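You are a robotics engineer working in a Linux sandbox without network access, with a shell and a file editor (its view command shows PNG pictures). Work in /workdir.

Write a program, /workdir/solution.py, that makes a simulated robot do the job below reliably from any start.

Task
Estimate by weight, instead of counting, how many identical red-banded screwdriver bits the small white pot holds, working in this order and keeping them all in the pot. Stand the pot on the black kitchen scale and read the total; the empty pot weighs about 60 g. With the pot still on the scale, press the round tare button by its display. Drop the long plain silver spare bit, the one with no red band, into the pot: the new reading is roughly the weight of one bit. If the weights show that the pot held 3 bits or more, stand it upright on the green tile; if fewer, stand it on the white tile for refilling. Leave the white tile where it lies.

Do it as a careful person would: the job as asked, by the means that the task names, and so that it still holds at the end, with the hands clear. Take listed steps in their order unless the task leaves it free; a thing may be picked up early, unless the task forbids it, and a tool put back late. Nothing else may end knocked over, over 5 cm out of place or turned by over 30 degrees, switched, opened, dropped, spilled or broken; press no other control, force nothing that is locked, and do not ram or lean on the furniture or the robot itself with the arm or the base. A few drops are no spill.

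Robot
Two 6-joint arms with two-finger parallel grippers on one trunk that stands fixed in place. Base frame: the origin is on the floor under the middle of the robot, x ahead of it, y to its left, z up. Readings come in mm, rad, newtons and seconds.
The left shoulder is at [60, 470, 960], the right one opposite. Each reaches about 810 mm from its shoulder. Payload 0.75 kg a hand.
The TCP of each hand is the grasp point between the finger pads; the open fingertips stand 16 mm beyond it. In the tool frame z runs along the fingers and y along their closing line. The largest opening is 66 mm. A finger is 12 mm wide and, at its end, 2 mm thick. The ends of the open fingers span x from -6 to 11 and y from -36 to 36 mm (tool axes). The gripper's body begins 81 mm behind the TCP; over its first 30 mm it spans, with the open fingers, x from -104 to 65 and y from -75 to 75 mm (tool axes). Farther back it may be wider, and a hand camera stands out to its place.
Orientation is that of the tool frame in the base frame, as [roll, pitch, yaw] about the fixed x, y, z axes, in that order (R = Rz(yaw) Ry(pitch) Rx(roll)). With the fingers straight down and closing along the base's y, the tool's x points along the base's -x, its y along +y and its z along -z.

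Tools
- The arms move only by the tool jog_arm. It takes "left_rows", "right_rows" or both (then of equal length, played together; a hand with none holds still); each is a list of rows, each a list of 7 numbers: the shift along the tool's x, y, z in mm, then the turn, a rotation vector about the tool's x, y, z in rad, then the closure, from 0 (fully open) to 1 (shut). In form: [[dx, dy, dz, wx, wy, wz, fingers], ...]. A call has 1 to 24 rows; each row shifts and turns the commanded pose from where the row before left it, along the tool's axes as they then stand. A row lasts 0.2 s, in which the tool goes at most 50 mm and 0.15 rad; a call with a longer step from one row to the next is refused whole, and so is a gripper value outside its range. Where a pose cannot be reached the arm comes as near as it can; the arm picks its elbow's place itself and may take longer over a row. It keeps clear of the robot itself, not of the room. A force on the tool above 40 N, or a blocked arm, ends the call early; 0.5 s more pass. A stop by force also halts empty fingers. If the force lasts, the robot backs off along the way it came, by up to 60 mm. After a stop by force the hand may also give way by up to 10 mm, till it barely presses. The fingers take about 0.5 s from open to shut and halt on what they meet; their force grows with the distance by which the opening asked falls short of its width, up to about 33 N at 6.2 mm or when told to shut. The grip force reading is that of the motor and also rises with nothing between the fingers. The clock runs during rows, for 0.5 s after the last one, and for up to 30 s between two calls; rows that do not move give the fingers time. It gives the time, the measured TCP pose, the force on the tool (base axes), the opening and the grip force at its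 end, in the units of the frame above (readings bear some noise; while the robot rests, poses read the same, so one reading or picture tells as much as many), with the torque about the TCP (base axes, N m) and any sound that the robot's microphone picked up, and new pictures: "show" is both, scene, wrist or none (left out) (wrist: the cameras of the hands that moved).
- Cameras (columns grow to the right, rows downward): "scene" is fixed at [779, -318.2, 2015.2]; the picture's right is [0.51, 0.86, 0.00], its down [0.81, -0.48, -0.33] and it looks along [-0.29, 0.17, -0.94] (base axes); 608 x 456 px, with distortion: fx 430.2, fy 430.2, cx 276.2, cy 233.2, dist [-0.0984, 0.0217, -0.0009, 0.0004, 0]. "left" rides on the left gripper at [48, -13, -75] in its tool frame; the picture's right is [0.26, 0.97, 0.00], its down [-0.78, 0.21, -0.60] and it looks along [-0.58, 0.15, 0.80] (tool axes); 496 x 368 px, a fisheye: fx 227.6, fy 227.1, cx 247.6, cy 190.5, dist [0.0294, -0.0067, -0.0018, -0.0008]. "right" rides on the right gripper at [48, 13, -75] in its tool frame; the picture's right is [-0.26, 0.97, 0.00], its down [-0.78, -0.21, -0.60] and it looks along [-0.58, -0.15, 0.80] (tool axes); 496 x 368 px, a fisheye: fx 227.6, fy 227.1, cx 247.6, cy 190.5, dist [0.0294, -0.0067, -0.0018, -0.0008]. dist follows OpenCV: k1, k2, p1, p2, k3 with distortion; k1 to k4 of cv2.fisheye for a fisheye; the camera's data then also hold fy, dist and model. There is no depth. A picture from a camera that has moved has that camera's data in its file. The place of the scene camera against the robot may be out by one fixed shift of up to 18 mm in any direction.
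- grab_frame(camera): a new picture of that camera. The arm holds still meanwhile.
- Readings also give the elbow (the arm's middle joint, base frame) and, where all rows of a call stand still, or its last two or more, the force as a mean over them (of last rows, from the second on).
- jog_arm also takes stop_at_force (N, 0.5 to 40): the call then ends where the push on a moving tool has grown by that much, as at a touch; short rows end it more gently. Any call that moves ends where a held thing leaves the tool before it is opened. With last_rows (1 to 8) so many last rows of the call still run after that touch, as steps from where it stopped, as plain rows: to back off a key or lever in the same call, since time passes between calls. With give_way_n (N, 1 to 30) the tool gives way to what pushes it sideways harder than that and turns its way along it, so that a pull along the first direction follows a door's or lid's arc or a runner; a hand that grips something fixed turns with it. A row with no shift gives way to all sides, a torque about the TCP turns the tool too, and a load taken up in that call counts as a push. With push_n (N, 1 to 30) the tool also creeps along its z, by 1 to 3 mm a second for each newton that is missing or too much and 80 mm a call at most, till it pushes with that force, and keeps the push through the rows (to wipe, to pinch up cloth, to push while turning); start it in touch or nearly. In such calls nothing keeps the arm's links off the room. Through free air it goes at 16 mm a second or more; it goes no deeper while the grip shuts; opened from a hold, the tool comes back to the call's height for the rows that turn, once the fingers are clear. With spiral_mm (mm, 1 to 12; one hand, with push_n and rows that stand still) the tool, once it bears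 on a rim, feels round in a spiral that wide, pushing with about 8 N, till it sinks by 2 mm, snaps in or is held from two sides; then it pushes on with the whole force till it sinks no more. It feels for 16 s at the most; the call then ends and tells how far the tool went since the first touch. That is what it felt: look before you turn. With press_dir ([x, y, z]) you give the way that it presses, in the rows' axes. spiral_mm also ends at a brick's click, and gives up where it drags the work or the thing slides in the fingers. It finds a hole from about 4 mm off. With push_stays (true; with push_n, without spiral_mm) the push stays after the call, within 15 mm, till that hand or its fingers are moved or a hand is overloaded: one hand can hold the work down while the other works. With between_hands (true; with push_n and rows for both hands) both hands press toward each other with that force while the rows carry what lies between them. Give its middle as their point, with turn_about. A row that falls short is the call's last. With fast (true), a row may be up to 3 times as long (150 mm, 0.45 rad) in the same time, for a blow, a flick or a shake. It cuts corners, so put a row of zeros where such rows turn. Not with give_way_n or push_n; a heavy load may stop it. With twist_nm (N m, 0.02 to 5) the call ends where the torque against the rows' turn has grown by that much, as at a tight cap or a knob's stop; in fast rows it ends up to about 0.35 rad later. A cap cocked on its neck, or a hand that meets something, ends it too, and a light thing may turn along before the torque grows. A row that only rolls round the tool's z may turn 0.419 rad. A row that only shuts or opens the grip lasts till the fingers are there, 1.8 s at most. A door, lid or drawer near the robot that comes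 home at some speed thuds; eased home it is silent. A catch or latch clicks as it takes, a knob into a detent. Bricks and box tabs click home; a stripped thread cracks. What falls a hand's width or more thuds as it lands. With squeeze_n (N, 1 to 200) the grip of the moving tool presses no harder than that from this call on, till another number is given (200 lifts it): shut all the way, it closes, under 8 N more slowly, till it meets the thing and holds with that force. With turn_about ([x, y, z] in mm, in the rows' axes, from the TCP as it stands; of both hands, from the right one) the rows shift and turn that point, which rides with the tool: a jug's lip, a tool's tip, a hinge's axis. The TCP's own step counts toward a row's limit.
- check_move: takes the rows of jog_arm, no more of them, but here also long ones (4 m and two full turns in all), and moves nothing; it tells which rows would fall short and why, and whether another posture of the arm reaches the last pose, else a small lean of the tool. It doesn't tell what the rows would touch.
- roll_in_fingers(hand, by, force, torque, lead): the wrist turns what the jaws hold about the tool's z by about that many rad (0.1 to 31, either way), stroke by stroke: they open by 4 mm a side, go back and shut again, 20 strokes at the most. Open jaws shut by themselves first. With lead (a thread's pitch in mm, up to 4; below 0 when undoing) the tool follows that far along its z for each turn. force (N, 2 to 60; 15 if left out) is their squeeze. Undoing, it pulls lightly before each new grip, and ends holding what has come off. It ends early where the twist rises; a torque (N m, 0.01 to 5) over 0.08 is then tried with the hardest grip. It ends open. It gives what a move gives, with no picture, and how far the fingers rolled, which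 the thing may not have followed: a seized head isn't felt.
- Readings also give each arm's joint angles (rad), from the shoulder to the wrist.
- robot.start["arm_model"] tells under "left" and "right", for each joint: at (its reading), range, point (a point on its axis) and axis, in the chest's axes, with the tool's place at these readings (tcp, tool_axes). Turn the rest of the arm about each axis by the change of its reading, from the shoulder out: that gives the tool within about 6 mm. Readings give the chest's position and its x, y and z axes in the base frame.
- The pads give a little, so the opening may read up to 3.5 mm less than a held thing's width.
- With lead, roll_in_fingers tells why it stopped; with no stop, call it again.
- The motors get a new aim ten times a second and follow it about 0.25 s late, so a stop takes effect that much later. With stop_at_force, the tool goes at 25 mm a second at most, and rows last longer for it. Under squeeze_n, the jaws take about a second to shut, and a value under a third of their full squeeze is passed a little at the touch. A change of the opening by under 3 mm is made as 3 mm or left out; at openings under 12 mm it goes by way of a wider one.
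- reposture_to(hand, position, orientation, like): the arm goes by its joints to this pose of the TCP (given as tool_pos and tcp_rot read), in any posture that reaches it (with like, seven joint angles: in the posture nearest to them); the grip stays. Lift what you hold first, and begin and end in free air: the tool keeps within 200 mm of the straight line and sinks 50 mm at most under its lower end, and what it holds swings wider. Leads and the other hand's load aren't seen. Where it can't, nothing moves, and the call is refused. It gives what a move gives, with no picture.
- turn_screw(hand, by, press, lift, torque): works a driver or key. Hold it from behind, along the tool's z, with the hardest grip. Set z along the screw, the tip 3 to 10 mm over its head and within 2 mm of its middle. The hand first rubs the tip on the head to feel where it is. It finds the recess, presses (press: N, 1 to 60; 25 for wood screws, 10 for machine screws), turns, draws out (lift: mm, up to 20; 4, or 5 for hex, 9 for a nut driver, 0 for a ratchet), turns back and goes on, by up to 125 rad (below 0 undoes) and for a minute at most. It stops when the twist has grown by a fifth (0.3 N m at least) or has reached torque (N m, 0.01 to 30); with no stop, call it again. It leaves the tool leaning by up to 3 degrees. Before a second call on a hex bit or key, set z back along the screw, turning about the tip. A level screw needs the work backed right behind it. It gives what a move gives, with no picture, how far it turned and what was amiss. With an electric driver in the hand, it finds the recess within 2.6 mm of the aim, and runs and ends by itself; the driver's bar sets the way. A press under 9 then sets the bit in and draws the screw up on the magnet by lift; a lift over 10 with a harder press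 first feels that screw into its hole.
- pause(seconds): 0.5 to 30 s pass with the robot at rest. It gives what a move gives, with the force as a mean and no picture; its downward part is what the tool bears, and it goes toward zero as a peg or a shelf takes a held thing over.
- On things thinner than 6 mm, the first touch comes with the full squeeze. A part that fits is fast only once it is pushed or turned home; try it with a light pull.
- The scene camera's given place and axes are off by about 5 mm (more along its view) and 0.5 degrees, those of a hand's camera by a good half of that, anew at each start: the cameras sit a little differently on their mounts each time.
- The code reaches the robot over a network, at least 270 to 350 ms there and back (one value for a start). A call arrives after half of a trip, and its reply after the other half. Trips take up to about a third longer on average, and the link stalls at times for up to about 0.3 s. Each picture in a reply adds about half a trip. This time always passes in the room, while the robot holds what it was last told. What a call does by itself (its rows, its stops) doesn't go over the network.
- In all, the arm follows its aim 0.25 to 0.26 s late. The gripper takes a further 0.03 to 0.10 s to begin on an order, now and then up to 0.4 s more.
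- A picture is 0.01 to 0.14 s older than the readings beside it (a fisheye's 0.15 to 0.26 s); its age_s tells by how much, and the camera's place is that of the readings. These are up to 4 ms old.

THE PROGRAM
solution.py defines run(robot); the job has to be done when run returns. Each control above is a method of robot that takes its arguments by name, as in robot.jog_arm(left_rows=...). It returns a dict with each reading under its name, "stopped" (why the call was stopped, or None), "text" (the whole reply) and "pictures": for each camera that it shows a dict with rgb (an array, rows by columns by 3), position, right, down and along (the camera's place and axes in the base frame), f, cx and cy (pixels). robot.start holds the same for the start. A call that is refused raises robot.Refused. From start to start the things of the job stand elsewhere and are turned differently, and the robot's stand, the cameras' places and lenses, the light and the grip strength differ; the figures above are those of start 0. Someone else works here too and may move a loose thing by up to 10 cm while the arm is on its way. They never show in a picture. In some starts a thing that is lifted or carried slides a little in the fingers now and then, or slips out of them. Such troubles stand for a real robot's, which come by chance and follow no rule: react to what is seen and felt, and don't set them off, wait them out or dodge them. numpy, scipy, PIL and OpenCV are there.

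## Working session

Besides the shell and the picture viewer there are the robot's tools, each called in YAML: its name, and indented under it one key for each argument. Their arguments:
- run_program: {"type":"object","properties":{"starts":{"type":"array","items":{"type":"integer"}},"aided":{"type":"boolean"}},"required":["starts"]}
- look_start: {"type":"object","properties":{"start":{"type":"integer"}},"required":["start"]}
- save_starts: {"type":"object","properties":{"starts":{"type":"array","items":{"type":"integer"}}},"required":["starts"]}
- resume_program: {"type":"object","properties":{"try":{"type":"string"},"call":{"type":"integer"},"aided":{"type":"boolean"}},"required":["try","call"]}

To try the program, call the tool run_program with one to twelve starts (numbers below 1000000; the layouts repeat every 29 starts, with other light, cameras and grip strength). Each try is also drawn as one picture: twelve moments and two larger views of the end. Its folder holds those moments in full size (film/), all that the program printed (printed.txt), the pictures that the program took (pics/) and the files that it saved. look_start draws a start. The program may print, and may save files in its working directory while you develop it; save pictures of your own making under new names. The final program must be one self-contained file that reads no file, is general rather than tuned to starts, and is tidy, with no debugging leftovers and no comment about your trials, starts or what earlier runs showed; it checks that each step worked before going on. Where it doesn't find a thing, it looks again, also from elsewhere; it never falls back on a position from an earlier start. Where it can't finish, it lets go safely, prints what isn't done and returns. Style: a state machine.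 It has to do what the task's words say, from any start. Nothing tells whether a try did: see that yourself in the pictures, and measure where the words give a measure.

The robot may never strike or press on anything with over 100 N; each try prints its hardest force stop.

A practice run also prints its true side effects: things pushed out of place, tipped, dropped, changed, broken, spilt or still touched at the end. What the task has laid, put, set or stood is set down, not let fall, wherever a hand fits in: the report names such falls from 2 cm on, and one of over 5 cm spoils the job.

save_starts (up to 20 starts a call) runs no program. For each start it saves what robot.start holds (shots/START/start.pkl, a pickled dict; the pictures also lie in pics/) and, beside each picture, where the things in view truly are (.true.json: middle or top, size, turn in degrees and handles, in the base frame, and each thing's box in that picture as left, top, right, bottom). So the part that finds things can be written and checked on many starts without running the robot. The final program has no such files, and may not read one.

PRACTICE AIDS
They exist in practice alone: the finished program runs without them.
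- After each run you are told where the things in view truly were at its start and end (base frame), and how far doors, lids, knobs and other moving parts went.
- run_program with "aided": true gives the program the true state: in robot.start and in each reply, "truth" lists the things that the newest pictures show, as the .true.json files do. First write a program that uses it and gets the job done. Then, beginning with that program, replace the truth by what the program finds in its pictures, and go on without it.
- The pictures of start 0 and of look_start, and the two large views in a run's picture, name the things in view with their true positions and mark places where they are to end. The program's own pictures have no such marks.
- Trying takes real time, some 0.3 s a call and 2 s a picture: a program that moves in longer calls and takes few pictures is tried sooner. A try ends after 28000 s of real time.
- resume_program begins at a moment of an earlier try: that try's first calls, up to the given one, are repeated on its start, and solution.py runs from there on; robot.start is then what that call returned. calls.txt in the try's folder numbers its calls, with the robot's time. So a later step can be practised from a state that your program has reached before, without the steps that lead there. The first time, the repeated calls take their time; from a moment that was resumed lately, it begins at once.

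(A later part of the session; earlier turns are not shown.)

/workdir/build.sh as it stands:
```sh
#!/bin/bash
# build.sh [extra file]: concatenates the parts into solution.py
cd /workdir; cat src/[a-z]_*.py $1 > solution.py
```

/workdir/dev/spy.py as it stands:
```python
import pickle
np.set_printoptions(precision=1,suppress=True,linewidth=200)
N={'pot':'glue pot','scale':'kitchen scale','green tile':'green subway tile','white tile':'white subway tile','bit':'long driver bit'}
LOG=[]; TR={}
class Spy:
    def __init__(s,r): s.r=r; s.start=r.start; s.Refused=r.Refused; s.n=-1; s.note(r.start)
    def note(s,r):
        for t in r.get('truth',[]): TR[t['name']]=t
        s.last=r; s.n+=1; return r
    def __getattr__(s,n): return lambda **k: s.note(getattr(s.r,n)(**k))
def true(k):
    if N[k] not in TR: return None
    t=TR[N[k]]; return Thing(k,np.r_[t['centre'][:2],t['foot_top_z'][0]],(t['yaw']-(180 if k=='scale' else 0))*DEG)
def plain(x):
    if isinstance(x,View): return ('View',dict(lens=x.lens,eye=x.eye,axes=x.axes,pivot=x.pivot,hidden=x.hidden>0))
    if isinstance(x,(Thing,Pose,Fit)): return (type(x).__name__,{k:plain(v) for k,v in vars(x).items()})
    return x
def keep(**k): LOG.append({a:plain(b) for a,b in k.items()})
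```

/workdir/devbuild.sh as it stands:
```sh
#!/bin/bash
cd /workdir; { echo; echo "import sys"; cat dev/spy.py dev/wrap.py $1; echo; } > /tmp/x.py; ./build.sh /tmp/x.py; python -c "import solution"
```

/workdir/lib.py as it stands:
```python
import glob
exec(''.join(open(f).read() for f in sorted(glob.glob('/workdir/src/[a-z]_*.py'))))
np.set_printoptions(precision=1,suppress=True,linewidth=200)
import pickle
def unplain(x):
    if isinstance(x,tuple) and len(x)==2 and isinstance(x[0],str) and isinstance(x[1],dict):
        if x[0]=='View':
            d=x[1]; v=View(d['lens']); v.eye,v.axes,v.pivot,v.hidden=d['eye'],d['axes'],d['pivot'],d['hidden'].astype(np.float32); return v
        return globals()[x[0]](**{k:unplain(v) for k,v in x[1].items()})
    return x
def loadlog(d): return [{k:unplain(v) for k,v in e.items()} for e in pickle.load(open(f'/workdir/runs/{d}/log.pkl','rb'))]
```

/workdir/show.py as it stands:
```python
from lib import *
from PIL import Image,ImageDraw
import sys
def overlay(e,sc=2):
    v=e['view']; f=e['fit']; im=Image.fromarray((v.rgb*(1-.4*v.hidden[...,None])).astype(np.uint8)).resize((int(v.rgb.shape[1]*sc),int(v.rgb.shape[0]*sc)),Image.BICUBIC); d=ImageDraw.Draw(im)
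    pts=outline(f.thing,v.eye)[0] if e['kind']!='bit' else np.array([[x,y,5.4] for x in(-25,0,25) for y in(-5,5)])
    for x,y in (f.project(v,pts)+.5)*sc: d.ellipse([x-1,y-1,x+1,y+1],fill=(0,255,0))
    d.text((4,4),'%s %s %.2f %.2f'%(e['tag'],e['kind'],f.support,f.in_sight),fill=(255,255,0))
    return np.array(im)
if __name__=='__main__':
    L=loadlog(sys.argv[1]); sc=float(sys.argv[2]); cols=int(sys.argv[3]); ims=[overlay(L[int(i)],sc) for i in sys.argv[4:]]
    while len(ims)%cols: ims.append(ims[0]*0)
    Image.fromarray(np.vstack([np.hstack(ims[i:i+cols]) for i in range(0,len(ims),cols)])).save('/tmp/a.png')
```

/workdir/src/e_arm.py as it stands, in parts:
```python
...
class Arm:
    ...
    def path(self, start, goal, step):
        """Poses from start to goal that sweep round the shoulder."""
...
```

run_program:
  starts: [1,0,2,4]
  aided: true

```text
start 1: the program crashed; ended at 72 s after 36 calls; force stops 0; side effects: none; picture: runs/008_start1/film.png
truly, at the start (base frame, mm): glue pot middle [607.0, -244.0, 885.0], turned 74.0 degrees; kitchen scale pan top [620.0, -54.0, 878.0], turned 180.0 degrees; kitchen scale tare button middle [565.0, 50.0, 879.0], slid to -0.0 (shut 0.0, open 2.0); long driver bit middle [547.0, -345.0, 863.0], turned -147.0 degrees; green subway tile middle [638.0, 149.0, 864.0], turned -164.0 degrees; white subway tile middle [630.0, -460.0, 864.0], turned -8.0 degrees; driver bit middle [595.0, -245.0, 873.0], turned 74.0 degrees; kitchen scale middle [620.0, -36.0, 869.0], turned 180.0 degrees; driver bit middle [606.0, -248.0, 873.0], turned 74.0 degrees; driver bit middle [616.0, -251.0, 873.0], turned 74.0 degrees
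truly, at the end (base frame, mm): glue pot middle [592.0, -32.0, 903.0], turned 85.0 degrees; kitchen scale pan top [620.0, -54.0, 878.0], turned 180.0 degrees; kitchen scale tare button middle [565.0, 50.0, 879.0], slid to -0.0 (shut 0.0, open 2.0); long driver bit middle [547.0, -345.0, 863.0], turned -147.0 degrees; green subway tile middle [638.0, 149.0, 864.0], turned -164.0 degrees; white subway tile middle [630.0, -460.0, 864.0], turned -8.0 degrees; driver bit middle [582.0, -35.0, 891.0], turned 88.0 degrees; driver bit middle [592.0, -36.0, 891.0], turned 86.0 degrees; driver bit middle [603.0, -37.0, 891.0], turned 86.0 degrees; kitchen scale middle [620.0, -36.0, 869.0], turned 180.0 degrees; trim bench middle drawer middle [681.0, 100.0, 719.0], slid to 0.0 (shut 0.0, open 360.0); maple rail middle [850.0, 70.0, 869.0], turned -90.0 degrees; plastic glue scraper middle [920.0, 230.0, 867.0], turned 0.0 degrees; blue pipe stub middle [820.0, 370.0, 905.0], turned -90.0 degrees
truly, parts that move: kitchen scale tare button slides from 0 (shut) to 2 (open) mm: -0 at the start, -0 to -0 on the way, -0 at the end; trim bench middle drawer slides from 0 (shut) to 360 (open) mm: 0 at the start, 0 to 0 on the way, 0 at the end; trim bench right drawer slides from 0 (shut) to 360 (open) mm: 0 at the start, 0 to 0 on the way, 0 at the end
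Traceback (most recent call last):
  File "solution.py", line 1469, in run
    try: _run(robot)
         ~~~~^^^^^^^
  File "solution.py", line 1404, in run
    Job(robot).run()
    ~~~~~~~~~~~~~~^^
  File "solution.py", line 1012, in run
    self.state = steps[self.state]()
                 ~~~~~~~~~~~~~~~~~^^
  File "solution.py", line 1042, in read_total
    print(f"The pot with its bits weighs {grams} g.")
    ~~~~~^^^^^^^^^^^^^^^^^^^^^^^^^^^^^^^^^^^^^^^^^^^^
  File "solution.py", line 1430, in both
    def both(*a): dp('[%.0f]'%robot.last['clock'],*a); builtins.print('[%.0f]'%robot.last['clock'],*a)
                              ~~~~~~~~~~^^^^^^^^^
KeyError: 'clock'

start 0: the program crashed; ended at 95 s after 57 calls; force stops 0; side effects: none; picture: runs/008_start0/film.png
truly, at the start (base frame, mm): glue pot middle [608.0, -70.0, 885.0], turned -51.0 degrees; kitchen scale pan top [620.0, 115.0, 878.0], turned 180.0 degrees; kitchen scale tare button middle [565.0, 219.0, 879.0], slid to -0.0 (shut 0.0, open 2.0); long driver bit middle [532.0, -221.0, 863.0], turned 104.0 degrees; green subway tile middle [632.0, 408.0, 864.0], turned 65.0 degrees; white subway tile middle [624.0, -375.0, 864.0], turned -8.0 degrees; kitchen scale middle [620.0, 133.0, 869.0], turned 180.0 degrees; driver bit middle [597.0, -73.0, 873.0], turned -51.0 degrees; driver bit middle [605.0, -66.0, 873.0], turned -51.0 degrees; driver bit middle [614.0, -60.0, 873.0], turned -51.0 degrees
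truly, at the end (base frame, mm): glue pot middle [591.0, 93.0, 903.0], turned -32.0 degrees; kitchen scale pan top [620.0, 115.0, 878.0], turned -180.0 degrees; kitchen scale tare button middle [565.0, 219.0, 879.0], slid to -0.0 (shut 0.0, open 2.0); long driver bit middle [532.0, -221.0, 863.0], turned 104.0 degrees; green subway tile middle [632.0, 408.0, 864.0], turned 65.0 degrees; white subway tile middle [624.0, -375.0, 864.0], turned -8.0 degrees; kitchen scale middle [620.0, 133.0, 869.0], turned -180.0 degrees; driver bit middle [591.0, 102.0, 891.0], turned -41.0 degrees; driver bit middle [587.0, 96.0, 885.0], turned -36.0 degrees; driver bit middle [582.0, 90.0, 885.0], turned -36.0 degrees; driver bit middle [578.0, 83.0, 891.0], turned -36.0 degrees; driver bit middle [578.0, 83.0, 885.0], turned -36.0 degrees; trim bench middle drawer middle [681.0, 200.0, 719.0], slid to 0.0 (shut 0.0, open 360.0); maple rail middle [850.0, 170.0, 869.0], turned -90.0 degrees; plastic glue scraper middle [920.0, 330.0, 867.0], turned 0.0 degrees; blue pipe stub middle [820.0, 470.0, 905.0], turned -90.0 degrees
truly, parts that move: kitchen scale tare button slides from 0 (shut) to 2 (open) mm: -0 at the start, -0 to -0 on the way, -0 at the end; trim bench middle drawer slides from 0 (shut) to 360 (open) mm: 0 at the start, 0 to 0 on the way, 0 at the end; trim bench right drawer slides from 0 (shut) to 360 (open) mm: 0 at the start, 0 to 0 on the way, 0 at the end
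Traceback (most recent call last):
  File "solution.py", line 1469, in run
    try: _run(robot)
         ~~~~^^^^^^^
  File "solution.py", line 1404, in run
    Job(robot).run()
    ~~~~~~~~~~~~~~^^
  File "solution.py", line 1012, in run
    self.state = steps[self.state]()
                 ~~~~~~~~~~~~~~~~~^^
  File "solution.py", line 1042, in read_total
    print(f"The pot with its bits weighs {grams} g.")
    ~~~~~^^^^^^^^^^^^^^^^^^^^^^^^^^^^^^^^^^^^^^^^^^^^
  File "solution.py", line 1430, in both
    def both(*a): dp('[%.0f]'%robot.last['clock'],*a); builtins.print('[%.0f]'%robot.last['clock'],*a)
                              ~~~~~~~~~~^^^^^^^^^
KeyError: 'clock'

start 2: the program crashed; ended at 53 s after 30 calls; force stops 0; side effects: none; picture: runs/008_start2/film.png
truly, at the start (base frame, mm): glue pot middle [656.0, -337.0, 885.0], turned 8.0 degrees; kitchen scale pan top [620.0, -150.0, 878.0], turned 180.0 degrees; kitchen scale tare button middle [565.0, -46.0, 879.0], slid to -0.0 (shut 0.0, open 2.0); long driver bit middle [558.0, -380.0, 863.0], turned -61.0 degrees; green subway tile middle [703.0, 246.0, 864.0], turned 76.0 degrees; white subway tile middle [597.0, -466.0, 864.0], turned 1.0 degrees; driver bit middle [650.0, -327.0, 873.0], turned 8.0 degrees; driver bit middle [651.0, -338.0, 873.0], turned 8.0 degrees; driver bit middle [653.0, -349.0, 873.0], turned 8.0 degrees; driver bit middle [651.0, -338.0, 867.0], turned 8.0 degrees; driver bit middle [653.0, -349.0, 867.0], turned 8.0 degrees; kitchen scale middle [620.0, -132.0, 869.0], turned 180.0 degrees
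truly, at the end (base frame, mm): glue pot middle [623.0, -149.0, 903.0], turned 23.0 degrees; kitchen scale pan top [620.0, -150.0, 878.0], turned 180.0 degrees; kitchen scale tare button middle [565.0, -46.0, 879.0], slid to -0.0 (shut 0.0, open 2.0); long driver bit middle [558.0, -380.0, 863.0], turned -61.0 degrees; green subway tile middle [703.0, 246.0, 864.0], turned 76.0 degrees; white subway tile middle [597.0, -466.0, 864.0], turned 1.0 degrees; driver bit middle [615.0, -143.0, 891.0], turned 22.0 degrees; driver bit middle [615.0, -143.0, 885.0], turned 22.0 degrees; kitchen scale middle [620.0, -132.0, 869.0], turned 180.0 degrees; driver bit middle [619.0, -153.0, 891.0], turned 23.0 degrees; driver bit middle [619.0, -152.0, 885.0], turned 23.0 degrees; driver bit middle [623.0, -163.0, 891.0], turned 23.0 degrees; driver bit middle [623.0, -162.0, 885.0], turned 23.0 degrees; trim bench middle drawer middle [681.0, -50.0, 719.0], slid to 0.0 (shut 0.0, open 360.0); maple rail middle [850.0, -80.0, 869.0], turned -90.0 degrees; plastic glue scraper middle [920.0, 80.0, 867.0], turned 0.0 degrees
truly, parts that move: kitchen scale tare button slides from 0 (shut) to 2 (open) mm: -0 at the start, -0 to -0 on the way, -0 at the end; trim bench middle drawer slides from 0 (shut) to 360 (open) mm: 0 at the start, 0 to 0 on the way, 0 at the end; trim bench right drawer slides from 0 (shut) to 360 (open) mm: 0 at the start, 0 to 0 on the way, 0 at the end
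Traceback (most recent call last):
  File "solution.py", line 1469, in run
    try: _run(robot)
         ~~~~^^^^^^^
  File "solution.py", line 1404, in run
    Job(robot).run()
    ~~~~~~~~~~~~~~^^
  File "solution.py", line 1012, in run
    self.state = steps[self.state]()
                 ~~~~~~~~~~~~~~~~~^^
  File "solution.py", line 1042, in read_total
    print(f"The pot with its bits weighs {grams} g.")
    ~~~~~^^^^^^^^^^^^^^^^^^^^^^^^^^^^^^^^^^^^^^^^^^^^
  File "solution.py", line 1430, in both
    def both(*a): dp('[%.0f]'%robot.last['clock'],*a); builtins.print('[%.0f]'%robot.last['clock'],*a)
                              ~~~~~~~~~~^^^^^^^^^
KeyError: 'clock'

start 4: the program crashed; ended at 71 s after 36 calls; force stops 0; side effects: none; picture: runs/008_start4/film.png
truly, at the start (base frame, mm): glue pot middle [680.0, -285.0, 885.0], turned 116.0 degrees; kitchen scale pan top [620.0, -78.0, 878.0], turned 180.0 degrees; kitchen scale tare button middle [565.0, 26.0, 879.0], slid to -0.0 (shut 0.0, open 2.0); long driver bit middle [562.0, -340.0, 863.0], turned -17.0 degrees; green subway tile middle [621.0, 177.0, 864.0], turned 178.0 degrees; white subway tile middle [670.0, -580.0, 864.0], turned 13.0 degrees; kitchen scale middle [620.0, -60.0, 869.0], turned 180.0 degrees
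truly, at the end (base frame, mm): glue pot middle [593.0, -58.0, 903.0], turned 137.0 degrees; kitchen scale pan top [620.0, -78.0, 878.0], turned 180.0 degrees; kitchen scale tare button middle [565.0, 26.0, 879.0], slid to -0.0 (shut 0.0, open 2.0); long driver bit middle [562.0, -340.0, 863.0], turned -17.0 degrees; green subway tile middle [621.0, 177.0, 864.0], turned 178.0 degrees; white subway tile middle [670.0, -580.0, 864.0], turned 13.0 degrees; driver bit middle [605.0, -53.0, 891.0], turned 137.0 degrees; driver bit middle [598.0, -62.0, 891.0], turned 137.0 degrees; driver bit middle [590.0, -70.0, 891.0], turned 137.0 degrees; kitchen scale middle [620.0, -60.0, 869.0], turned 180.0 degrees; blue pipe stub middle [820.0, 170.0, 905.0], turned -90.0 degrees; trim bench middle drawer middle [681.0, -100.0, 719.0], slid to 0.0 (shut 0.0, open 360.0); plastic glue scraper middle [920.0, 30.0, 867.0], turned 0.0 degrees; maple rail middle [850.0, -130.0, 869.0], turned -90.0 degrees; trim bench left drawer middle [681.0, 327.0, 719.0], slid to 0.0 (shut 0.0, open 360.0); patched panel middle [620.0, 430.0, 869.0], turned -90.0 degrees
truly, parts that move: kitchen scale tare button slides from 0 (shut) to 2 (open) mm: -0 at the start, -0 to -0 on the way, -0 at the end; trim bench middle drawer slides from 0 (shut) to 360 (open) mm: 0 at the start, 0 to 0 on the way, 0 at the end; trim bench right drawer slides from 0 (shut) to 360 (open) mm: 0 at the start, 0 to 0 on the way, 0 at the end; trim bench left drawer slides from 0 (shut) to 360 (open) mm: 0 at the start, 0 to 0 on the way, 0 at the end
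Traceback (most recent call last):
  File "solution.py", line 1469, in run
    try: _run(robot)
         ~~~~^^^^^^^
  File "solution.py", line 1404, in run
    Job(robot).run()
    ~~~~~~~~~~~~~~^^
  File "solution.py", line 1012, in run
    self.state = steps[self.state]()
                 ~~~~~~~~~~~~~~~~~^^
  File "solution.py", line 1042, in read_total
    print(f"The pot with its bits weighs {grams} g.")
    ~~~~~^^^^^^^^^^^^^^^^^^^^^^^^^^^^^^^^^^^^^^^^^^^^
  File "solution.py", line 1430, in both
    def both(*a): dp('[%.0f]'%robot.last['clock'],*a); builtins.print('[%.0f]'%robot.last['clock'],*a)
                              ~~~~~~~~~~^^^^^^^^^
KeyError: 'clock'
```

```bash
cd /workdir && sed -i "s/robot.last\['clock'\]/robot.clock/g" dev/wrap.py && sed -i "s/s.last=r; s.n+=1; return r/s.last=r; s.n+=1; s.clock=r['clock'] if 'clock' in r else s.clock; return r/" dev/spy.py && ./devbuild.sh && tail -5 dev/spy.py | head -1; grep -n clock dev/*.py | cut -c1-150
```

```text
def plain(x):
dev/exp1.py:13:        print(tag,'t=%.1f'%r['clock'],'err',np.round(p-cmd[h][0],1),np.round(Rot.from_matrix(R@cmd[h][1].T).as_rotvec(degrees=True),1),
dev/spy.py:9:        s.last=r; s.n+=1; s.clock=r['clock'] if 'clock' in r else s.clock; return r
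dev/wrap.py:6:    def both(*a): dp('[%.0f]'%robot.clock,*a); builtins.print('[%.0f]'%robot.clock,*a)
```

run_program:
  starts: [1,0,2]
  aided: true

```text
start 1: the program ran to its end; ended at 232 s after 97 calls; force stops 0; side effects: none; picture: runs/009_start1/film.png
truly, at the start (base frame, mm): glue pot middle [607.0, -244.0, 885.0], turned 74.0 degrees; kitchen scale pan top [620.0, -54.0, 878.0], turned 180.0 degrees; kitchen scale tare button middle [565.0, 50.0, 879.0], slid to -0.0 (shut 0.0, open 2.0); long driver bit middle [547.0, -345.0, 863.0], turned -147.0 degrees; green subway tile middle [638.0, 149.0, 864.0], turned -164.0 degrees; white subway tile middle [630.0, -460.0, 864.0], turned -8.0 degrees; driver bit middle [595.0, -245.0, 873.0], turned 74.0 degrees; kitchen scale middle [620.0, -36.0, 869.0], turned 180.0 degrees; driver bit middle [606.0, -248.0, 873.0], turned 74.0 degrees; driver bit middle [616.0, -251.0, 873.0], turned 74.0 degrees
truly, at the end (base frame, mm): glue pot middle [593.0, -30.0, 903.0], turned 88.0 degrees; kitchen scale pan top [620.0, -54.0, 878.0], turned 180.0 degrees; kitchen scale tare button middle [565.0, 50.0, 879.0], slid to -0.0 (shut 0.0, open 2.0); long driver bit middle [597.0, -14.0, 891.0], turned 163.0 degrees; green subway tile middle [638.0, 149.0, 864.0], turned -164.0 degrees; white subway tile middle [630.0, -460.0, 864.0], turned -8.0 degrees; patched panel middle [620.0, 630.0, 869.0], turned -90.0 degrees
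truly, parts that move: kitchen scale tare button slides from 0 (shut) to 2 (open) mm: -0 at the start, -0 to 2 on the way, -0 at the end; trim bench middle drawer slides from 0 (shut) to 360 (open) mm: 0 at the start, 0 to 0 on the way, 0 at the end; trim bench right drawer slides from 0 (shut) to 360 (open) mm: 0 at the start, 0 to 0 on the way, 0 at the end
[75] The pot with its bits weighs 126 g.
[133] STOP right stopped in row 22 (right hand): the held thing left the tool; the commanded pose is now the measured one el 0.69 w 0.0 [14.4, 12.6, 4.4]
[133] Setback while trying to drop the spare bit into the pot: the right arm was stopped: stopped in row 22 (right hand): the held thing left the tool; the commanded pose is now the measured one.
[150] Setback while trying to drop the spare bit into the pot: the bit is not where it was expected.
[165] Setback while trying to drop the spare bit into the pot: the bit is not where it was expected.
[180] Setback while trying to drop the spare bit into the pot: the bit is not where it was expected.
[196] Setback while trying to drop the spare bit into the pot: the bit is not where it was expected.
[211] Setback while trying to drop the spare bit into the pot: the bit is not where it was expected.
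[226] Setback while trying to drop the spare bit into the pot: the bit is not where it was expected.
[232] Not done: drop the spare bit into the pot; read the weight of one bit; stand the pot on its tile.

start 0: the program ran to its end; ended at 375 s after 149 calls; force stops 0; side effects: none; picture: runs/009_start0/film.png
truly, at the start (base frame, mm): glue pot middle [608.0, -70.0, 885.0], turned -51.0 degrees; kitchen scale pan top [620.0, 115.0, 878.0], turned 180.0 degrees; kitchen scale tare button middle [565.0, 219.0, 879.0], slid to -0.0 (shut 0.0, open 2.0); long driver bit middle [532.0, -221.0, 863.0], turned 104.0 degrees; green subway tile middle [632.0, 408.0, 864.0], turned 65.0 degrees; white subway tile middle [624.0, -375.0, 864.0], turned -8.0 degrees; kitchen scale middle [620.0, 133.0, 869.0], turned 180.0 degrees; driver bit middle [597.0, -73.0, 873.0], turned -51.0 degrees; driver bit middle [605.0, -66.0, 873.0], turned -51.0 degrees; driver bit middle [614.0, -60.0, 873.0], turned -51.0 degrees
truly, at the end (base frame, mm): glue pot middle [591.0, 93.0, 903.0], turned -29.0 degrees; kitchen scale pan top [620.0, 115.0, 878.0], turned 180.0 degrees; kitchen scale tare button middle [565.0, 219.0, 879.0], slid to -0.0 (shut 0.0, open 2.0); long driver bit middle [532.0, -221.0, 863.0], turned 104.0 degrees; green subway tile middle [632.0, 408.0, 864.0], turned 65.0 degrees; white subway tile middle [624.0, -375.0, 864.0], turned -8.0 degrees; patched panel middle [620.0, 730.0, 869.0], turned -90.0 degrees
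truly, parts that move: kitchen scale tare button slides from 0 (shut) to 2 (open) mm: -0 at the start, -0 to 2 on the way, -0 at the end; trim bench middle drawer slides from 0 (shut) to 360 (open) mm: 0 at the start, 0 to 0 on the way, 0 at the end; trim bench right drawer slides from 0 (shut) to 360 (open) mm: 0 at the start, 0 to 0 on the way, 0 at the end
[99] The pot with its bits weighs 126 g.
[136] Setback while trying to drop the spare bit into the pot: the bit is not where it was expected.
[153] Setback while trying to drop the spare bit into the pot: the bit is not where it was expected.
[171] Setback while trying to drop the spare bit into the pot: the bit is not where it was expected.
[187] Setback while trying to drop the spare bit into the pot: the bit is not where it was expected.
[203] Setback while trying to drop the spare bit into the pot: the bit is not where it was expected.
[268] Setback while trying to drop the spare bit into the pot: the bit is not where it was expected.
[368] Setback while trying to drop the spare bit into the pot: the bit is nowhere to be seen.
[375] Not done: drop the spare bit into the pot; read the weight of one bit; stand the pot on its tile.

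start 2: the program ran to its end; ended at 467 s after 171 calls; force stops 0; side effects: none; picture: runs/009_start2/film.png
truly, at the start (base frame, mm): glue pot middle [656.0, -337.0, 885.0], turned 8.0 degrees; kitchen scale pan top [620.0, -150.0, 878.0], turned 180.0 degrees; kitchen scale tare button middle [565.0, -46.0, 879.0], slid to -0.0 (shut 0.0, open 2.0); long driver bit middle [558.0, -380.0, 863.0], turned -61.0 degrees; green subway tile middle [703.0, 246.0, 864.0], turned 76.0 degrees; white subway tile middle [597.0, -466.0, 864.0], turned 1.0 degrees; driver bit middle [650.0, -327.0, 873.0], turned 8.0 degrees; driver bit middle [651.0, -338.0, 873.0], turned 8.0 degrees; driver bit middle [653.0, -349.0, 873.0], turned 8.0 degrees; driver bit middle [651.0, -338.0, 867.0], turned 8.0 degrees; driver bit middle [653.0, -349.0, 867.0], turned 8.0 degrees; kitchen scale middle [620.0, -132.0, 869.0], turned 180.0 degrees
truly, at the end (base frame, mm): glue pot middle [631.0, -164.0, 903.0], turned 20.0 degrees; kitchen scale pan top [623.0, -151.0, 878.0], turned 180.0 degrees; kitchen scale tare button middle [568.0, -47.0, 879.0], slid to -0.0 (shut 0.0, open 2.0); long driver bit middle [624.0, -254.0, 863.0], turned -28.0 degrees; green subway tile middle [703.0, 246.0, 864.0], turned 76.0 degrees; white subway tile middle [597.0, -466.0, 864.0], turned 1.0 degrees; patched panel middle [620.0, 480.0, 869.0], turned -90.0 degrees
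truly, parts that move: kitchen scale tare button slides from 0 (shut) to 2 (open) mm: -0 at the start, -0 to 2 on the way, -0 at the end; trim bench middle drawer slides from 0 (shut) to 360 (open) mm: 0 at the start, 0 to 0 on the way, 0 at the end; trim bench right drawer slides from 0 (shut) to 360 (open) mm: 0 at the start, 0 to 0 on the way, 0 at the end; trim bench left drawer slides from 0 (shut) to 360 (open) mm: 0 at the start, 0 to 0 on the way, 0 at the end
[57] The pot with its bits weighs 126 g.
[107] STOP right stopped in row 23 (right hand): the held thing left the tool; the commanded pose is now the measured one el 1.21 w 0.0 [-7.1, -2.3, -2.7]
[107] NOTE ['heard: thud']
[107] Setback while trying to drop the spare bit into the pot: the right arm was stopped: stopped in row 23 (right hand): the held thing left the tool; the commanded pose is now the measured one.
[143] Setback while trying to drop the spare bit into the pot: the fingers missed the bit.
[162] Setback while trying to drop the spare bit into the pot: the bit is not where it was expected.
[180] Setback while trying to drop the spare bit into the pot: the bit is not where it was expected.
[279] Setback while trying to drop the spare bit into the pot: the bit is nowhere to be seen.
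[359] Setback while trying to drop the spare bit into the pot: the bit is not where it was expected.
[460] Setback while trying to drop the spare bit into the pot: the bit is nowhere to be seen.
[467] Not done: drop the spare bit into the pot; read the weight of one bit; stand the pot on its tile.
```

```bash
cd /workdir && for s in 1 2 0; do echo == $s; awk '/FIT.*grip_bit/{f=1} f' runs/009_start$s/detail.txt | cut -c1-170 | head -$([ $s = 2 ] && echo 48 || echo 24); done
```

```text
== 1
  FIT 19 grip_bit bit sup 0.51 0.98 step [-0.8  0.   0. ] cam [0. 0. 0.] true [2.  0.9 1. ] tilt 1
      #55 r move [ 552.2 -342.   911. ] err [-0.5  0.6  0.8] el 1.20 tilt 0 F 7 w 66.0
  FIT 20 grip_bit bit sup 0.35 0.94 step [0.2 0.2 0. ] cam [0. 0. 0.] true [2.2 1.2 1. ] tilt 1
      #58 r move [ 552.4 -341.8  885. ] err [ 0.7 -1.7  1. ] el 1.24 tilt 0 F 6 w 21.7
      #59 r lower_to_touch [ 552.4 -341.8  877. ] err [-0.3  0.6  1.3] el 1.26 tilt 0 F 7 w 21.7
      #60 r lower_to_touch [ 552.4 -341.8  873. ] err [-0.   0.9  3. ] el 1.26 tilt 0 F 9 w 21.7
      #61 r lower_to_touch [ 552.4 -341.8  869. ] err [0.2 0.8 6.8] el 1.26 tilt 0 F 19 w 21.8
[133] STOP right stopped in row 22 (right hand): the held thing left the tool; the commanded pose is now the measured one el 0.69 w 0.0 [14.4, 12.6, 4.4]
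[133] Setback while trying to drop the spare bit into the pot: the right arm was stopped: stopped in row 22 (right hand): the held thing left the tool; the commanded pose
      #66 r move [569.8 -45.4 990. ] err [-1.2  0.7 20.3] el 0.83 tilt 39 F 31 w 22.0
      #67 r move [ 300.1 -540.3 1120.1] err [-2.2 -3.1  2. ] el 1.72 tilt 2 F 13 w 66.0
  SEARCH 21 scene bit [ 494.  -405.2  860. ] [597. -14. 886.]
      #69 r move [ 495.5 -408.8  961. ] err [ 1.9 -1.1 12.8] el 1.48 tilt 2 F 6 w 66.0
  FIT 22 grip_bit bit sup 0.15 0.99 step [-14.2  20.2   0. ] cam [0. 0. 0.] true [-117.2 -371.   -26. ] tilt 120
[150] Setback while trying to drop the spare bit into the pot: the bit is not where it was expected.
      #71 r move [ 496.9 -410.2  990. ] err [1.  1.7 7.6] el 1.44 tilt 3 F 8 w 66.0
      #72 r move [ 300.1 -540.3 1120.1] err [-3.2 -5.2 -0.5] el 1.73 tilt 1 F 12 w 66.0
  SEARCH 23 scene bit [ 492.5 -258.2  860. ] [597. -14. 886.]
      #74 r move [ 494.  -254.7  961. ] err [ 0.4  2.2 14. ] el 1.23 tilt 2 F 7 w 66.0
  FIT 24 grip_bit bit sup -0.00 0.97 step [-37.5 -67.5   0. ] cam [0. 0. 0.] true [-142.  -311.8  -26. ] tilt 120
[165] Setback while trying to drop the spare bit into the pot: the bit is not where it was expected.
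      #76 r move [ 494.  -252.7  990. ] err [-1.  -0.4  8.8] el 1.19 tilt 3 F 9 w 66.0
      #77 r move [ 300.1 -540.3 1120.1] err [-3.2 -1.5 -1.7] el 1.73 tilt 2 F 13 w 66.0
  SEARCH 25 scene bit [ 494.  -462.2  860. ] [597. -14. 886.]
== 2
  FIT 16 grip_bit bit sup 0.51 0.98 step [0.8 3.  0. ] cam [0. 0. 0.] true [ 1.1 -1.6  1. ] tilt 1
      #47 r move [ 561.  -384.9  911. ] err [ 0.3 -1.  -0.1] el 1.18 tilt 0 F 8 w 65.8
  FIT 17 grip_bit bit sup 0.54 0.94 step [-0.5  0.2  0. ] cam [0. 0. 0.] true [ 0.6 -1.3  1. ] tilt 1
      #50 r move [ 560.4 -384.7  885. ] err [ 0.2 -0.8  1.7] el 1.23 tilt 0 F 8 w 22.1
      #51 r lower_to_touch [ 560.4 -384.7  877. ] err [-0.7 -0.9  1.2] el 1.25 tilt 0 F 4 w 22.1
      #52 r lower_to_touch [ 560.4 -384.7  873. ] err [ 0.1 -0.8  2.8] el 1.25 tilt 0 F 10 w 22.1
      #53 r lower_to_touch [ 560.4 -384.7  869. ] err [ 0.5 -0.7  6.7] el 1.25 tilt 1 F 22 w 22.8
[107] STOP right stopped in row 23 (right hand): the held thing left the tool; the commanded pose is now the measured one el 1.21 w 0.0 [-7.1, -2.3, -2.7]
[107] NOTE ['heard: thud']
[107] Setback while trying to drop the spare bit into the pot: the right arm was stopped: stopped in row 23 (right hand): the held thing left the tool; the commanded pose
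      #58 r move [ 575.2 -287.5  990. ] err [ 1.6 -2.5 13.2] el 1.19 tilt 21 F 10 w 22.1
      #59 r move [ 300.1 -539.9 1120.1] err [-3.7 -2.1  0.4] el 1.72 tilt 1 F 14 w 66.0
  SEARCH 18 scene bit [ 626.  -258.2  860. ] [ 624. -254.  858.]
      #61 r move [ 600.4 -256.   957.8] err [-1.   1.3 13.1] el 0.91 tilt 18 F 11 w 66.0
  FIT 19 grip_bit bit sup 0.28 0.99 step [-0.8  2.2  0. ] cam [0. 0. 0.] true [ 1.2 -2.   2. ] tilt 120
      #63 r move [ 614.  -255.3  909.9] err [ 1.5  2.7 12.7] el 0.91 tilt 18 F 21 w 66.0
  FIT 20 grip_bit bit sup 0.23 0.99 step [-1.2  1.   0. ] cam [0. 0. 0.] true [ 0. -1.  2.] tilt 120
      #66 r move [ 622.7 -255.9  885.4] err [0.5 3.2 9.1] el 0.89 tilt 18 F 23 w 22.1
      #67 r reach [ 622.7 -255.9  885.4] err [0.9 3.2 8.8] el 0.89 tilt 18 F 29 w 21.9
      #68 r reach [ 622.7 -255.9  885.4] err [0.9 3.  8.7] el 0.88 tilt 17 F 25 w 22.3
      #69 r reach [ 622.7 -255.9  885.4] err [1.2 2.9 8.2] el 0.90 tilt 18 F 21 w 22.3
      #70 r lower_to_touch [ 622.7 -255.9  877.4] err [ 1.5  3.2 16.1] el 0.90 tilt 18 F 27 w 21.6
      #71 r lower_to_touch [ 622.7 -255.9  873.4] err [ 1.9  0.8 16.5] el 0.91 tilt 18 F 34 w 21.3
      #72 r lower_to_touch [ 622.7 -255.9  869.4] err [ 2.   0.2 19.3] el 0.92 tilt 18 F 28 w 21.0
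[143] Setback while trying to drop the spare bit into the pot: the fingers missed the bit.
      #76 r move [ 594.2 -251.5  990. ] err [ 0.3 -2.7  6.8] el 0.88 tilt 19 F 9 w 22.1
      #77 r move [ 300.1 -539.9 1120.1] err [-2.4  2.1  2.3] el 1.72 tilt 1 F 15 w 65.8
  SEARCH 21 scene bit [ 627.5 -259.   860. ] [ 624. -254.  858.]
      #79 r move [ 601.9 -257.6  957.8] err [-0.8  0.2  7.1] el 0.90 tilt 17 F 17 w 65.8
  FIT 22 grip_bit bit sup 0.23 0.99 step [-2.2  3.8  0. ] cam [0. 0. 0.] true [ 1.2 -1.2  2. ] tilt 120
      #81 r move [ 614.  -254.5  909.9] err [1.4 3.4 6. ] el 0.90 tilt 17 F 7 w 65.8
  FIT 23 grip_bit bit sup 0.18 0.97 step [ 0.2 -0.5  0. ] cam [0. 0. 0.] true [ 1.5 -1.8  2. ] tilt 120
[162] Setback while trying to drop the spare bit into the pot: the bit is not where it was expected.
      #83 r move [ 592.3 -248.   990. ] err [ 0.9 -0.5  2.8] el 0.83 tilt 18 F 9 w 65.8
      #84 r move [ 300.1 -539.9 1120.1] err [ 0.9  2.  -0.8] el 1.72 tilt 1 F 16 w 65.8
  SEARCH 24 scene bit [ 627.5 -259.   860. ] [ 624. -254.  858.]
      #86 r move [ 601.9 -257.6  957.8] err [1.9 1.  2.4] el 0.89 tilt 17 F 30 w 65.8
  FIT 25 grip_bit bit sup 0.25 0.98 step [-2.2  3.   0. ] cam [0. 0. 0.] true [ 1.2 -2.   2. ] tilt 120
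      #88 r move [ 614.  -255.3  909.9] err [3.7 2.5 5.1] el 0.89 tilt 18 F 9 w 65.8
  FIT 26 grip_bit bit sup 0.18 0.97 step [0.2 0.2 0. ] cam [0. 0. 0.] true [ 1.5 -1.8  2. ] tilt 120
[180] Setback while trying to drop the spare bit into the pot: the bit is not where it was expected.
      #90 r move [ 594.1 -249.6  990. ] err [-0.2 -1.8  0.6] el 0.85 tilt 18 F 10 w 65.8
      #91 r move [ 300.1 -539.9 1120.1] err [ 0.7 -3.3  1.9] el 1.70 tilt 0 F 13 w 65.8
  SEARCH 27 scene bit None [ 624. -254.  858.]
      #93 r move [ 585.8 -287.6 1043.6] err [ 2.5 -7.2  3.8] el 0.88 tilt 19 F 28 w 65.8
  SEARCH 28 hand bit None [ 624. -254.  858.]
      #95 r move [ 542.4 -341.7 1049.2] err [-3.2  3.   4.5] el 1.06 tilt 10 F 16 w 65.8
  SEARCH 29 hand bit None [ 624. -254.  858.]
== 0
  FIT 25 grip_bit bit sup 0.33 0.97 step [ 15.  -17.2   0. ] cam [0. 0. 0.] true [ 6.  -1.7  1. ] tilt 1
      #76 r move [ 537.  -219.1  911. ] err [-2.4 -0.3 -3.3] el 0.98 tilt 1 F 9 w 65.5
  FIT 26 grip_bit bit sup 0.18 0.93 step [-2.   1.8  0. ] cam [0. 0. 0.] true [4. 0. 1.] tilt 1
[136] Setback while trying to drop the spare bit into the pot: the bit is not where it was expected.
      #78 r move [ 535.2 -218.8  990. ] err [1.9 0.2 2.8] el 0.66 tilt 0 F 34 w 65.5
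      #79 r move [ 300.2 -540.  1120.2] err [ 0.7 -0.3  1.7] el 1.71 tilt 0 F 15 w 65.5
  SEARCH 27 scene bit [ 572.8 -465.2  860. ] [ 532. -221.  859.]
      #81 r move [ 576.4 -466.4  961. ] err [ 0.1 -2.4 -1.5] el 1.01 tilt 1 F 9 w 65.5
  FIT 28 grip_bit bit sup 0.15 0.95 step [ 12.8 -18.8   0. ] cam [0. 0. 0.] true [  53.5 -263.     1. ] tilt 1
[153] Setback while trying to drop the spare bit into the pot: the bit is not where it was expected.
      #83 r move [ 576.8 -468.8  990. ] err [3.1 0.6 0.8] el 0.89 tilt 0 F 29 w 65.5
      #84 r move [ 300.2 -540.  1120.2] err [-0.2 -0.5 -1.3] el 1.72 tilt 0 F 15 w 65.5
  SEARCH 29 scene bit [ 522.5 -205.8  860. ] [ 532. -221.  859.]
      #86 r move [ 521.6 -202.   961. ] err [ 0.7 -1.2  7. ] el 0.88 tilt 1 F 25 w 65.5
  FIT 30 grip_bit bit sup 0.36 0.97 step [ 14.2 -12.    0. ] cam [0. 0. 0.] true [4.8 3.2 1. ] tilt 1
      #88 r move [ 535.9 -214.   911. ] err [-0.2 -0.9  1.4] el 0.97 tilt 0 F 10 w 65.5
  FIT 31 grip_bit bit sup 0.11 0.94 step [-0.5 -5.   0. ] cam [0. 0. 0.] true [ 4.2 -1.8  1. ] tilt 1
[171] Setback while trying to drop the spare bit into the pot: the bit is not where it was expected.
      #90 r move [ 535.4 -215.1  990. ] err [ 0.2 -0.5 -2.7] el 0.71 tilt 0 F 33 w 65.5
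      #91 r move [ 300.2 -540.  1120.2] err [-2.7 -0.1  1.6] el 1.72 tilt 0 F 12 w 65.5
  SEARCH 32 scene bit [ 570.5 -466.   860. ] [ 532. -221.  859.]
      #93 r move [ 574.2 -467.   961. ] err [ 0.2  3.7 -1. ] el 1.04 tilt 0 F 8 w 65.5
  FIT 33 grip_bit bit sup 0.11 0.96 step [ 15.8 -18.8   0. ] cam [0. 0. 0.] true [  54.2 -263.8    1. ] tilt 1
[187] Setback while trying to drop the spare bit into the pot: the bit is not where it was expected.
```

View /workdir/runs/009_start2/film.png

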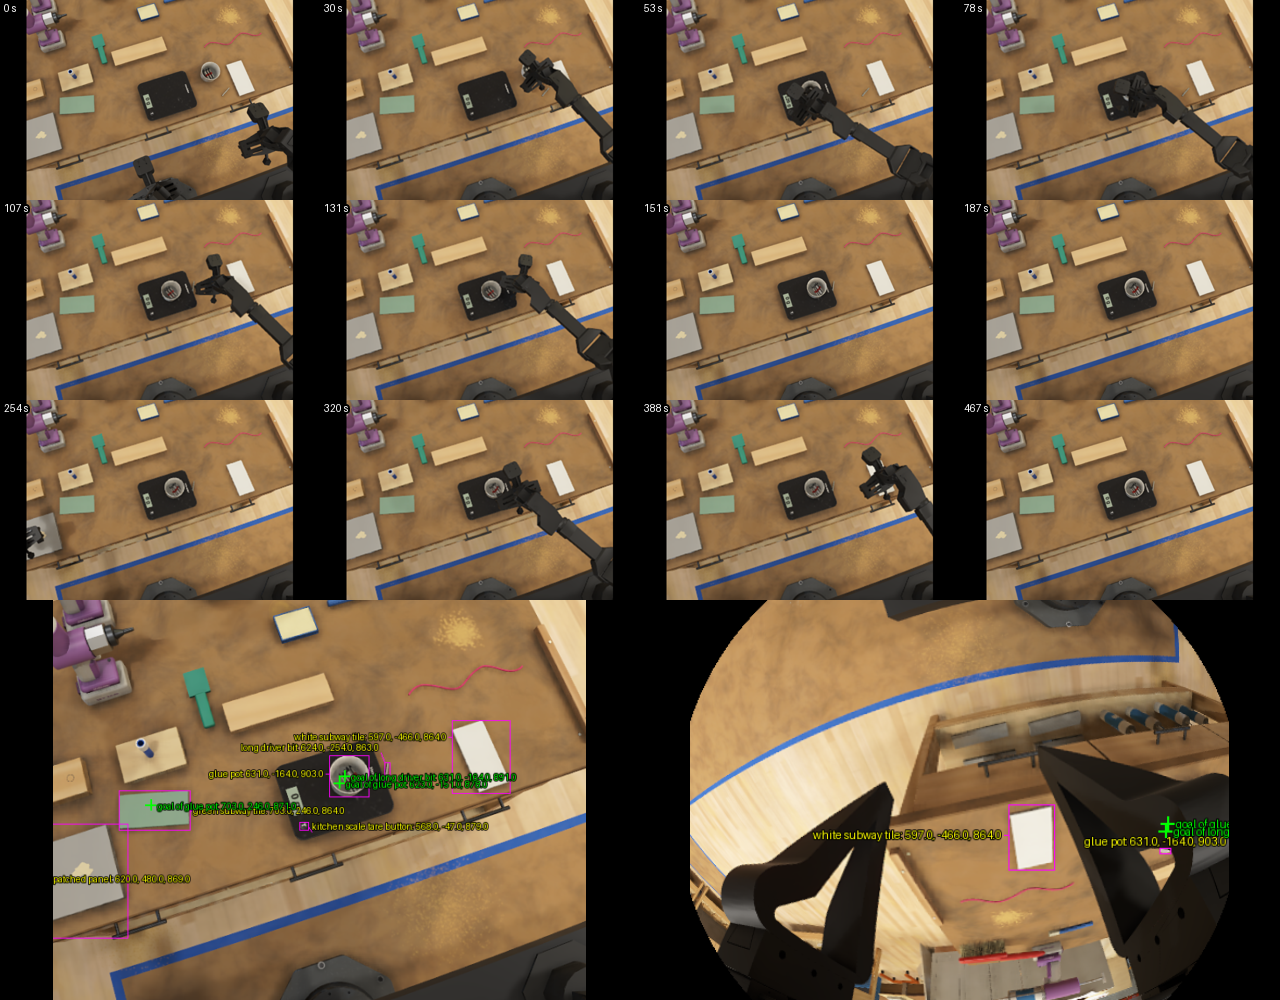

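```bash
cd /workdir && sed -n 46,60p runs/009_start2/calls.txt | cut -c1-260; ls runs/009_start2 runs/009_start2/film; python - <<'EOF'
import sys; sys.path.insert(0,'/workdir')
from show import *
ims=[overlay(loadlog(d)[i],1.0) for d,i in (('009_start0',25),('009_start0',26),('009_start1',20),('009_start2',17),('009_start2',19),('009_start2',23))]
Image.fromarray(np.vstack([np.hstack(ims[i:i+3]) for i in (0,3)])).save('/tmp/a.png')
EOF
```

```text
46 86.5 s grab_frame
47 89.0 s jog_arm
48 89.4 s grab_frame
49 91.5 s jog_arm
50 93.2 s jog_arm
51 94.7 s jog_arm
52 96.2 s jog_arm
53 97.7 s jog_arm
54 99.1 s jog_arm
55 100.7 s jog_arm
56 106.7 s jog_arm
57 108.8 s jog_arm
58 110.8 s jog_arm
59 114.3 s jog_arm
60 114.7 s grab_frame
runs/009_start2:
calls.txt
detail.txt
film
film.png
log.pkl
mv.pkl
pics
printed.txt
solution.py

runs/009_start2/film:
00_0s.png
01_30s.png
02_53s.png
03_78s.png
04_107s.png
05_131s.png
06_151s.png
07_187s.png
08_254s.png
09_320s.png
10_388s.png
11_467s.png
```

View /tmp/a.png

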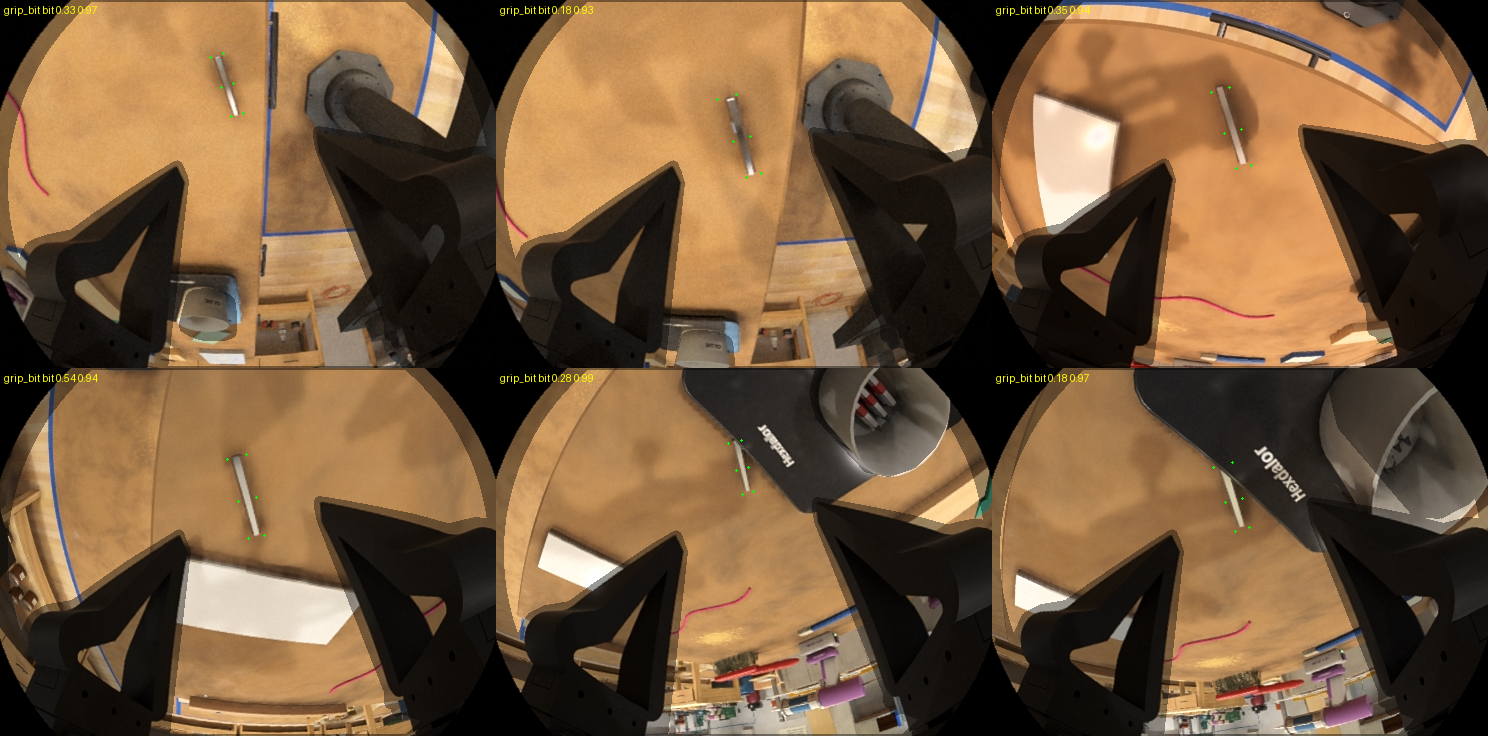

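```bash
cd /workdir && cat > solution.py <<'EOF'
def run(robot):
    def show(tag,r): print(tag,r['clock'],r['right_tool_pos'],'w',r['right_width'],'g',r['right_grasp_force'],r['right_contact_force'],r.get('stopped'),[(t['centre'],t['yaw'],t.get('tilt')) for t in r.get('truth',[]) if t['name']=='long driver bit'])
    show('start',robot.start); print(robot.start['text'])
    show('still',robot.jog_arm(right_rows=[[0,0,0,0,0,0,1]]*3,show='wrist'))
    show('lift',robot.jog_arm(right_rows=[[0,0,-5,0,0,0,1]]*4,show='wrist'))
    for i in range(4): show('hold',robot.jog_arm(right_rows=[[0,0,0,0,0,0,1]]*8,show='wrist'))
    for i in range(4): show('move',robot.jog_arm(right_rows=[[0,8*(1-2*(i%2)),0,0,0,0,1]]*8,show='wrist'))
EOF
```

```text
(no output)
```

resume_program:
  try: "009_start2"
  call: 55
  aided: true

```text
start 2: the program ran to its end; ended at 126 s after 10 calls; force stops 0; side effects: none; picture: runs/010_start2/film.png
truly, at the start (base frame, mm): glue pot middle [656.0, -337.0, 885.0], turned 8.0 degrees; kitchen scale pan top [620.0, -150.0, 878.0], turned 180.0 degrees; kitchen scale tare button middle [565.0, -46.0, 879.0], slid to -0.0 (shut 0.0, open 2.0); long driver bit middle [558.0, -380.0, 863.0], turned -61.0 degrees; green subway tile middle [703.0, 246.0, 864.0], turned 76.0 degrees; white subway tile middle [597.0, -466.0, 864.0], turned 1.0 degrees; driver bit middle [650.0, -327.0, 873.0], turned 8.0 degrees; driver bit middle [651.0, -338.0, 873.0], turned 8.0 degrees; driver bit middle [653.0, -349.0, 873.0], turned 8.0 degrees; driver bit middle [651.0, -338.0, 867.0], turned 8.0 degrees; driver bit middle [653.0, -349.0, 867.0], turned 8.0 degrees; kitchen scale middle [620.0, -132.0, 869.0], turned 180.0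 degrees
truly, at the end (base frame, mm): glue pot middle [624.0, -147.0, 903.0], turned 22.0 degrees; kitchen scale pan top [620.0, -150.0, 878.0], turned 180.0 degrees; kitchen scale tare button middle [565.0, -46.0, 879.0], slid to -0.0 (shut 0.0, open 2.0); long driver bit middle [558.0, -381.0, 863.0], turned -60.0 degrees; green subway tile middle [703.0, 246.0, 864.0], turned 76.0 degrees; white subway tile middle [597.0, -466.0, 864.0], turned 1.0 degrees; trim bench right drawer middle [681.0, -477.0, 719.0], slid to 0.0 (shut 0.0, open 360.0); driver bit middle [624.0, -159.0, 891.0], turned 22.0 degrees; driver bit middle [620.0, -149.0, 891.0], turned 21.0 degrees; driver bit middle [615.0, -138.0, 891.0], turned 22.0 degrees; pink string line middle [780.0, -509.0, 862.0]; kitchen scale middle [620.0, -132.0, 869.0], turned 180.0 degrees; trim bench middle drawer middle [681.0, -50.0, 719.0], slid to 0.0 (shut 0.0, open 360.0); patched panel middle [620.0, 480.0, 869.0], turned -90.0 degrees; maple rail middle [850.0, -80.0, 869.0], turned -90.0 degrees
truly, parts that move: kitchen scale tare button slides from 0 (shut) to 2 (open) mm: -0 at the start, -0 to 2 on the way, -0 at the end; trim bench middle drawer slides from 0 (shut) to 360 (open) mm: 0 at the start, 0 to 0 on the way, 0 at the end; trim bench right drawer slides from 0 (shut) to 360 (open) mm: 0 at the start, 0 to 0 on the way, 0 at the end
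start 100.7 [559.9, -386.1, 875.8] w 5.1 g 29.0 [7.7, 1.5, 9.4] None [([557.0, -381.0, 863.0], -62.0, 2)]
clock: 100.7
left_tool_pos: [300.6, 540.3, 1116.1]
left_tcp_rot: [-3.14, -0.012, -3.138]
left_contact_force: [1.1, -1.0, 1.0]
left_mean force: [0.91, 0.31, 0.23]
left_torque: [-0.01, 0.01, 0.05]
left_width: 66.0
left_grasp_force: 0.0
left_joint angles: [-0.283, -0.333, 0.0, 1.726, -0.002, 1.763, -0.281]
left_elbow: [20.1, 458.1, 1262.9]
right_tool_pos: [559.9, -386.1, 875.8]
right_tcp_rot: [-3.124, 0.003, 2.066]
right_contact_force: [7.7, 1.5, 9.4]
right_mean force: [6.15, 1.09, 8.47]
right_torque: [0.0, 0.45, -0.03]
right_width: 5.1
right_grasp_force: 29.0
right_joint angles: [0.169, 0.628, 0.0, 1.253, -0.009, 1.276, 1.246]
right_elbow: [281.0, -431.9, 1168.0]
right joints allow a turn about the tool's z of: [1.745, -4.189]
chest position: [0.0, 0.2, 960.1]
chest axes: [[1.0, 0.0, 0.0002], [0.0, 1.0, -0.0001], [-0.0002, 0.0001, 1.0]]
still 102.2 [559.9, -386.1, 875.8] w 5.1 g 29.1 [6.3, 1.6, 9.2] None [([557.0, -381.0, 863.0], -62.0, 2)]
lift 104.0 [556.7, -386.3, 881.9] w 5.1 g 29.1 [-13.2, -2.5, -4.9] None [([554.0, -381.0, 869.0], -62.0, 3)]
hold 106.6 [557.2, -386.0, 882.6] w 5.1 g 28.9 [-8.4, -1.5, -3.7] None [([554.0, -381.0, 870.0], -62.0, 3)]
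hold 109.3 [557.7, -385.8, 883.2] w 5.1 g 29.0 [-6.5, -1.0, -2.4] None [([555.0, -380.0, 870.0], -62.0, 3)]
hold 111.9 [557.9, -385.7, 883.7] w 5.1 g 28.2 [-4.8, -0.6, -2.8] None [([555.0, -380.0, 871.0], -62.0, 3)]
hold 114.5 [558.1, -385.6, 884.1] w 5.1 g 28.6 [-3.5, -2.1, -2.7] None [([555.0, -380.0, 871.0], -62.0, 3)]
move 117.1 [615.3, -357.6, 889.9] w 5.1 g 29.2 [-32.8, -6.7, -4.4] None [([613.0, -352.0, 877.0], -62.0, 3)]
move 119.7 [558.4, -384.9, 876.3] w 5.1 g 29.5 [25.1, 4.1, -0.6] None [([555.0, -379.0, 863.0], -62.0, 4)]
move 122.9 [617.4, -356.2, 890.8] w 0.0 g 21.6 [19.6, 4.3, 4.7] stopped in row 8 (right hand): the held thing left the tool; the commanded pose is now the measured one [([586.0, -367.0, 863.0], -55.0, 120)]
move 125.5 [560.6, -385.6, 881.7] w 0.0 g 21.3 [25.0, 4.8, -1.3] None [([558.0, -381.0, 863.0], -60.0, 60)]
```

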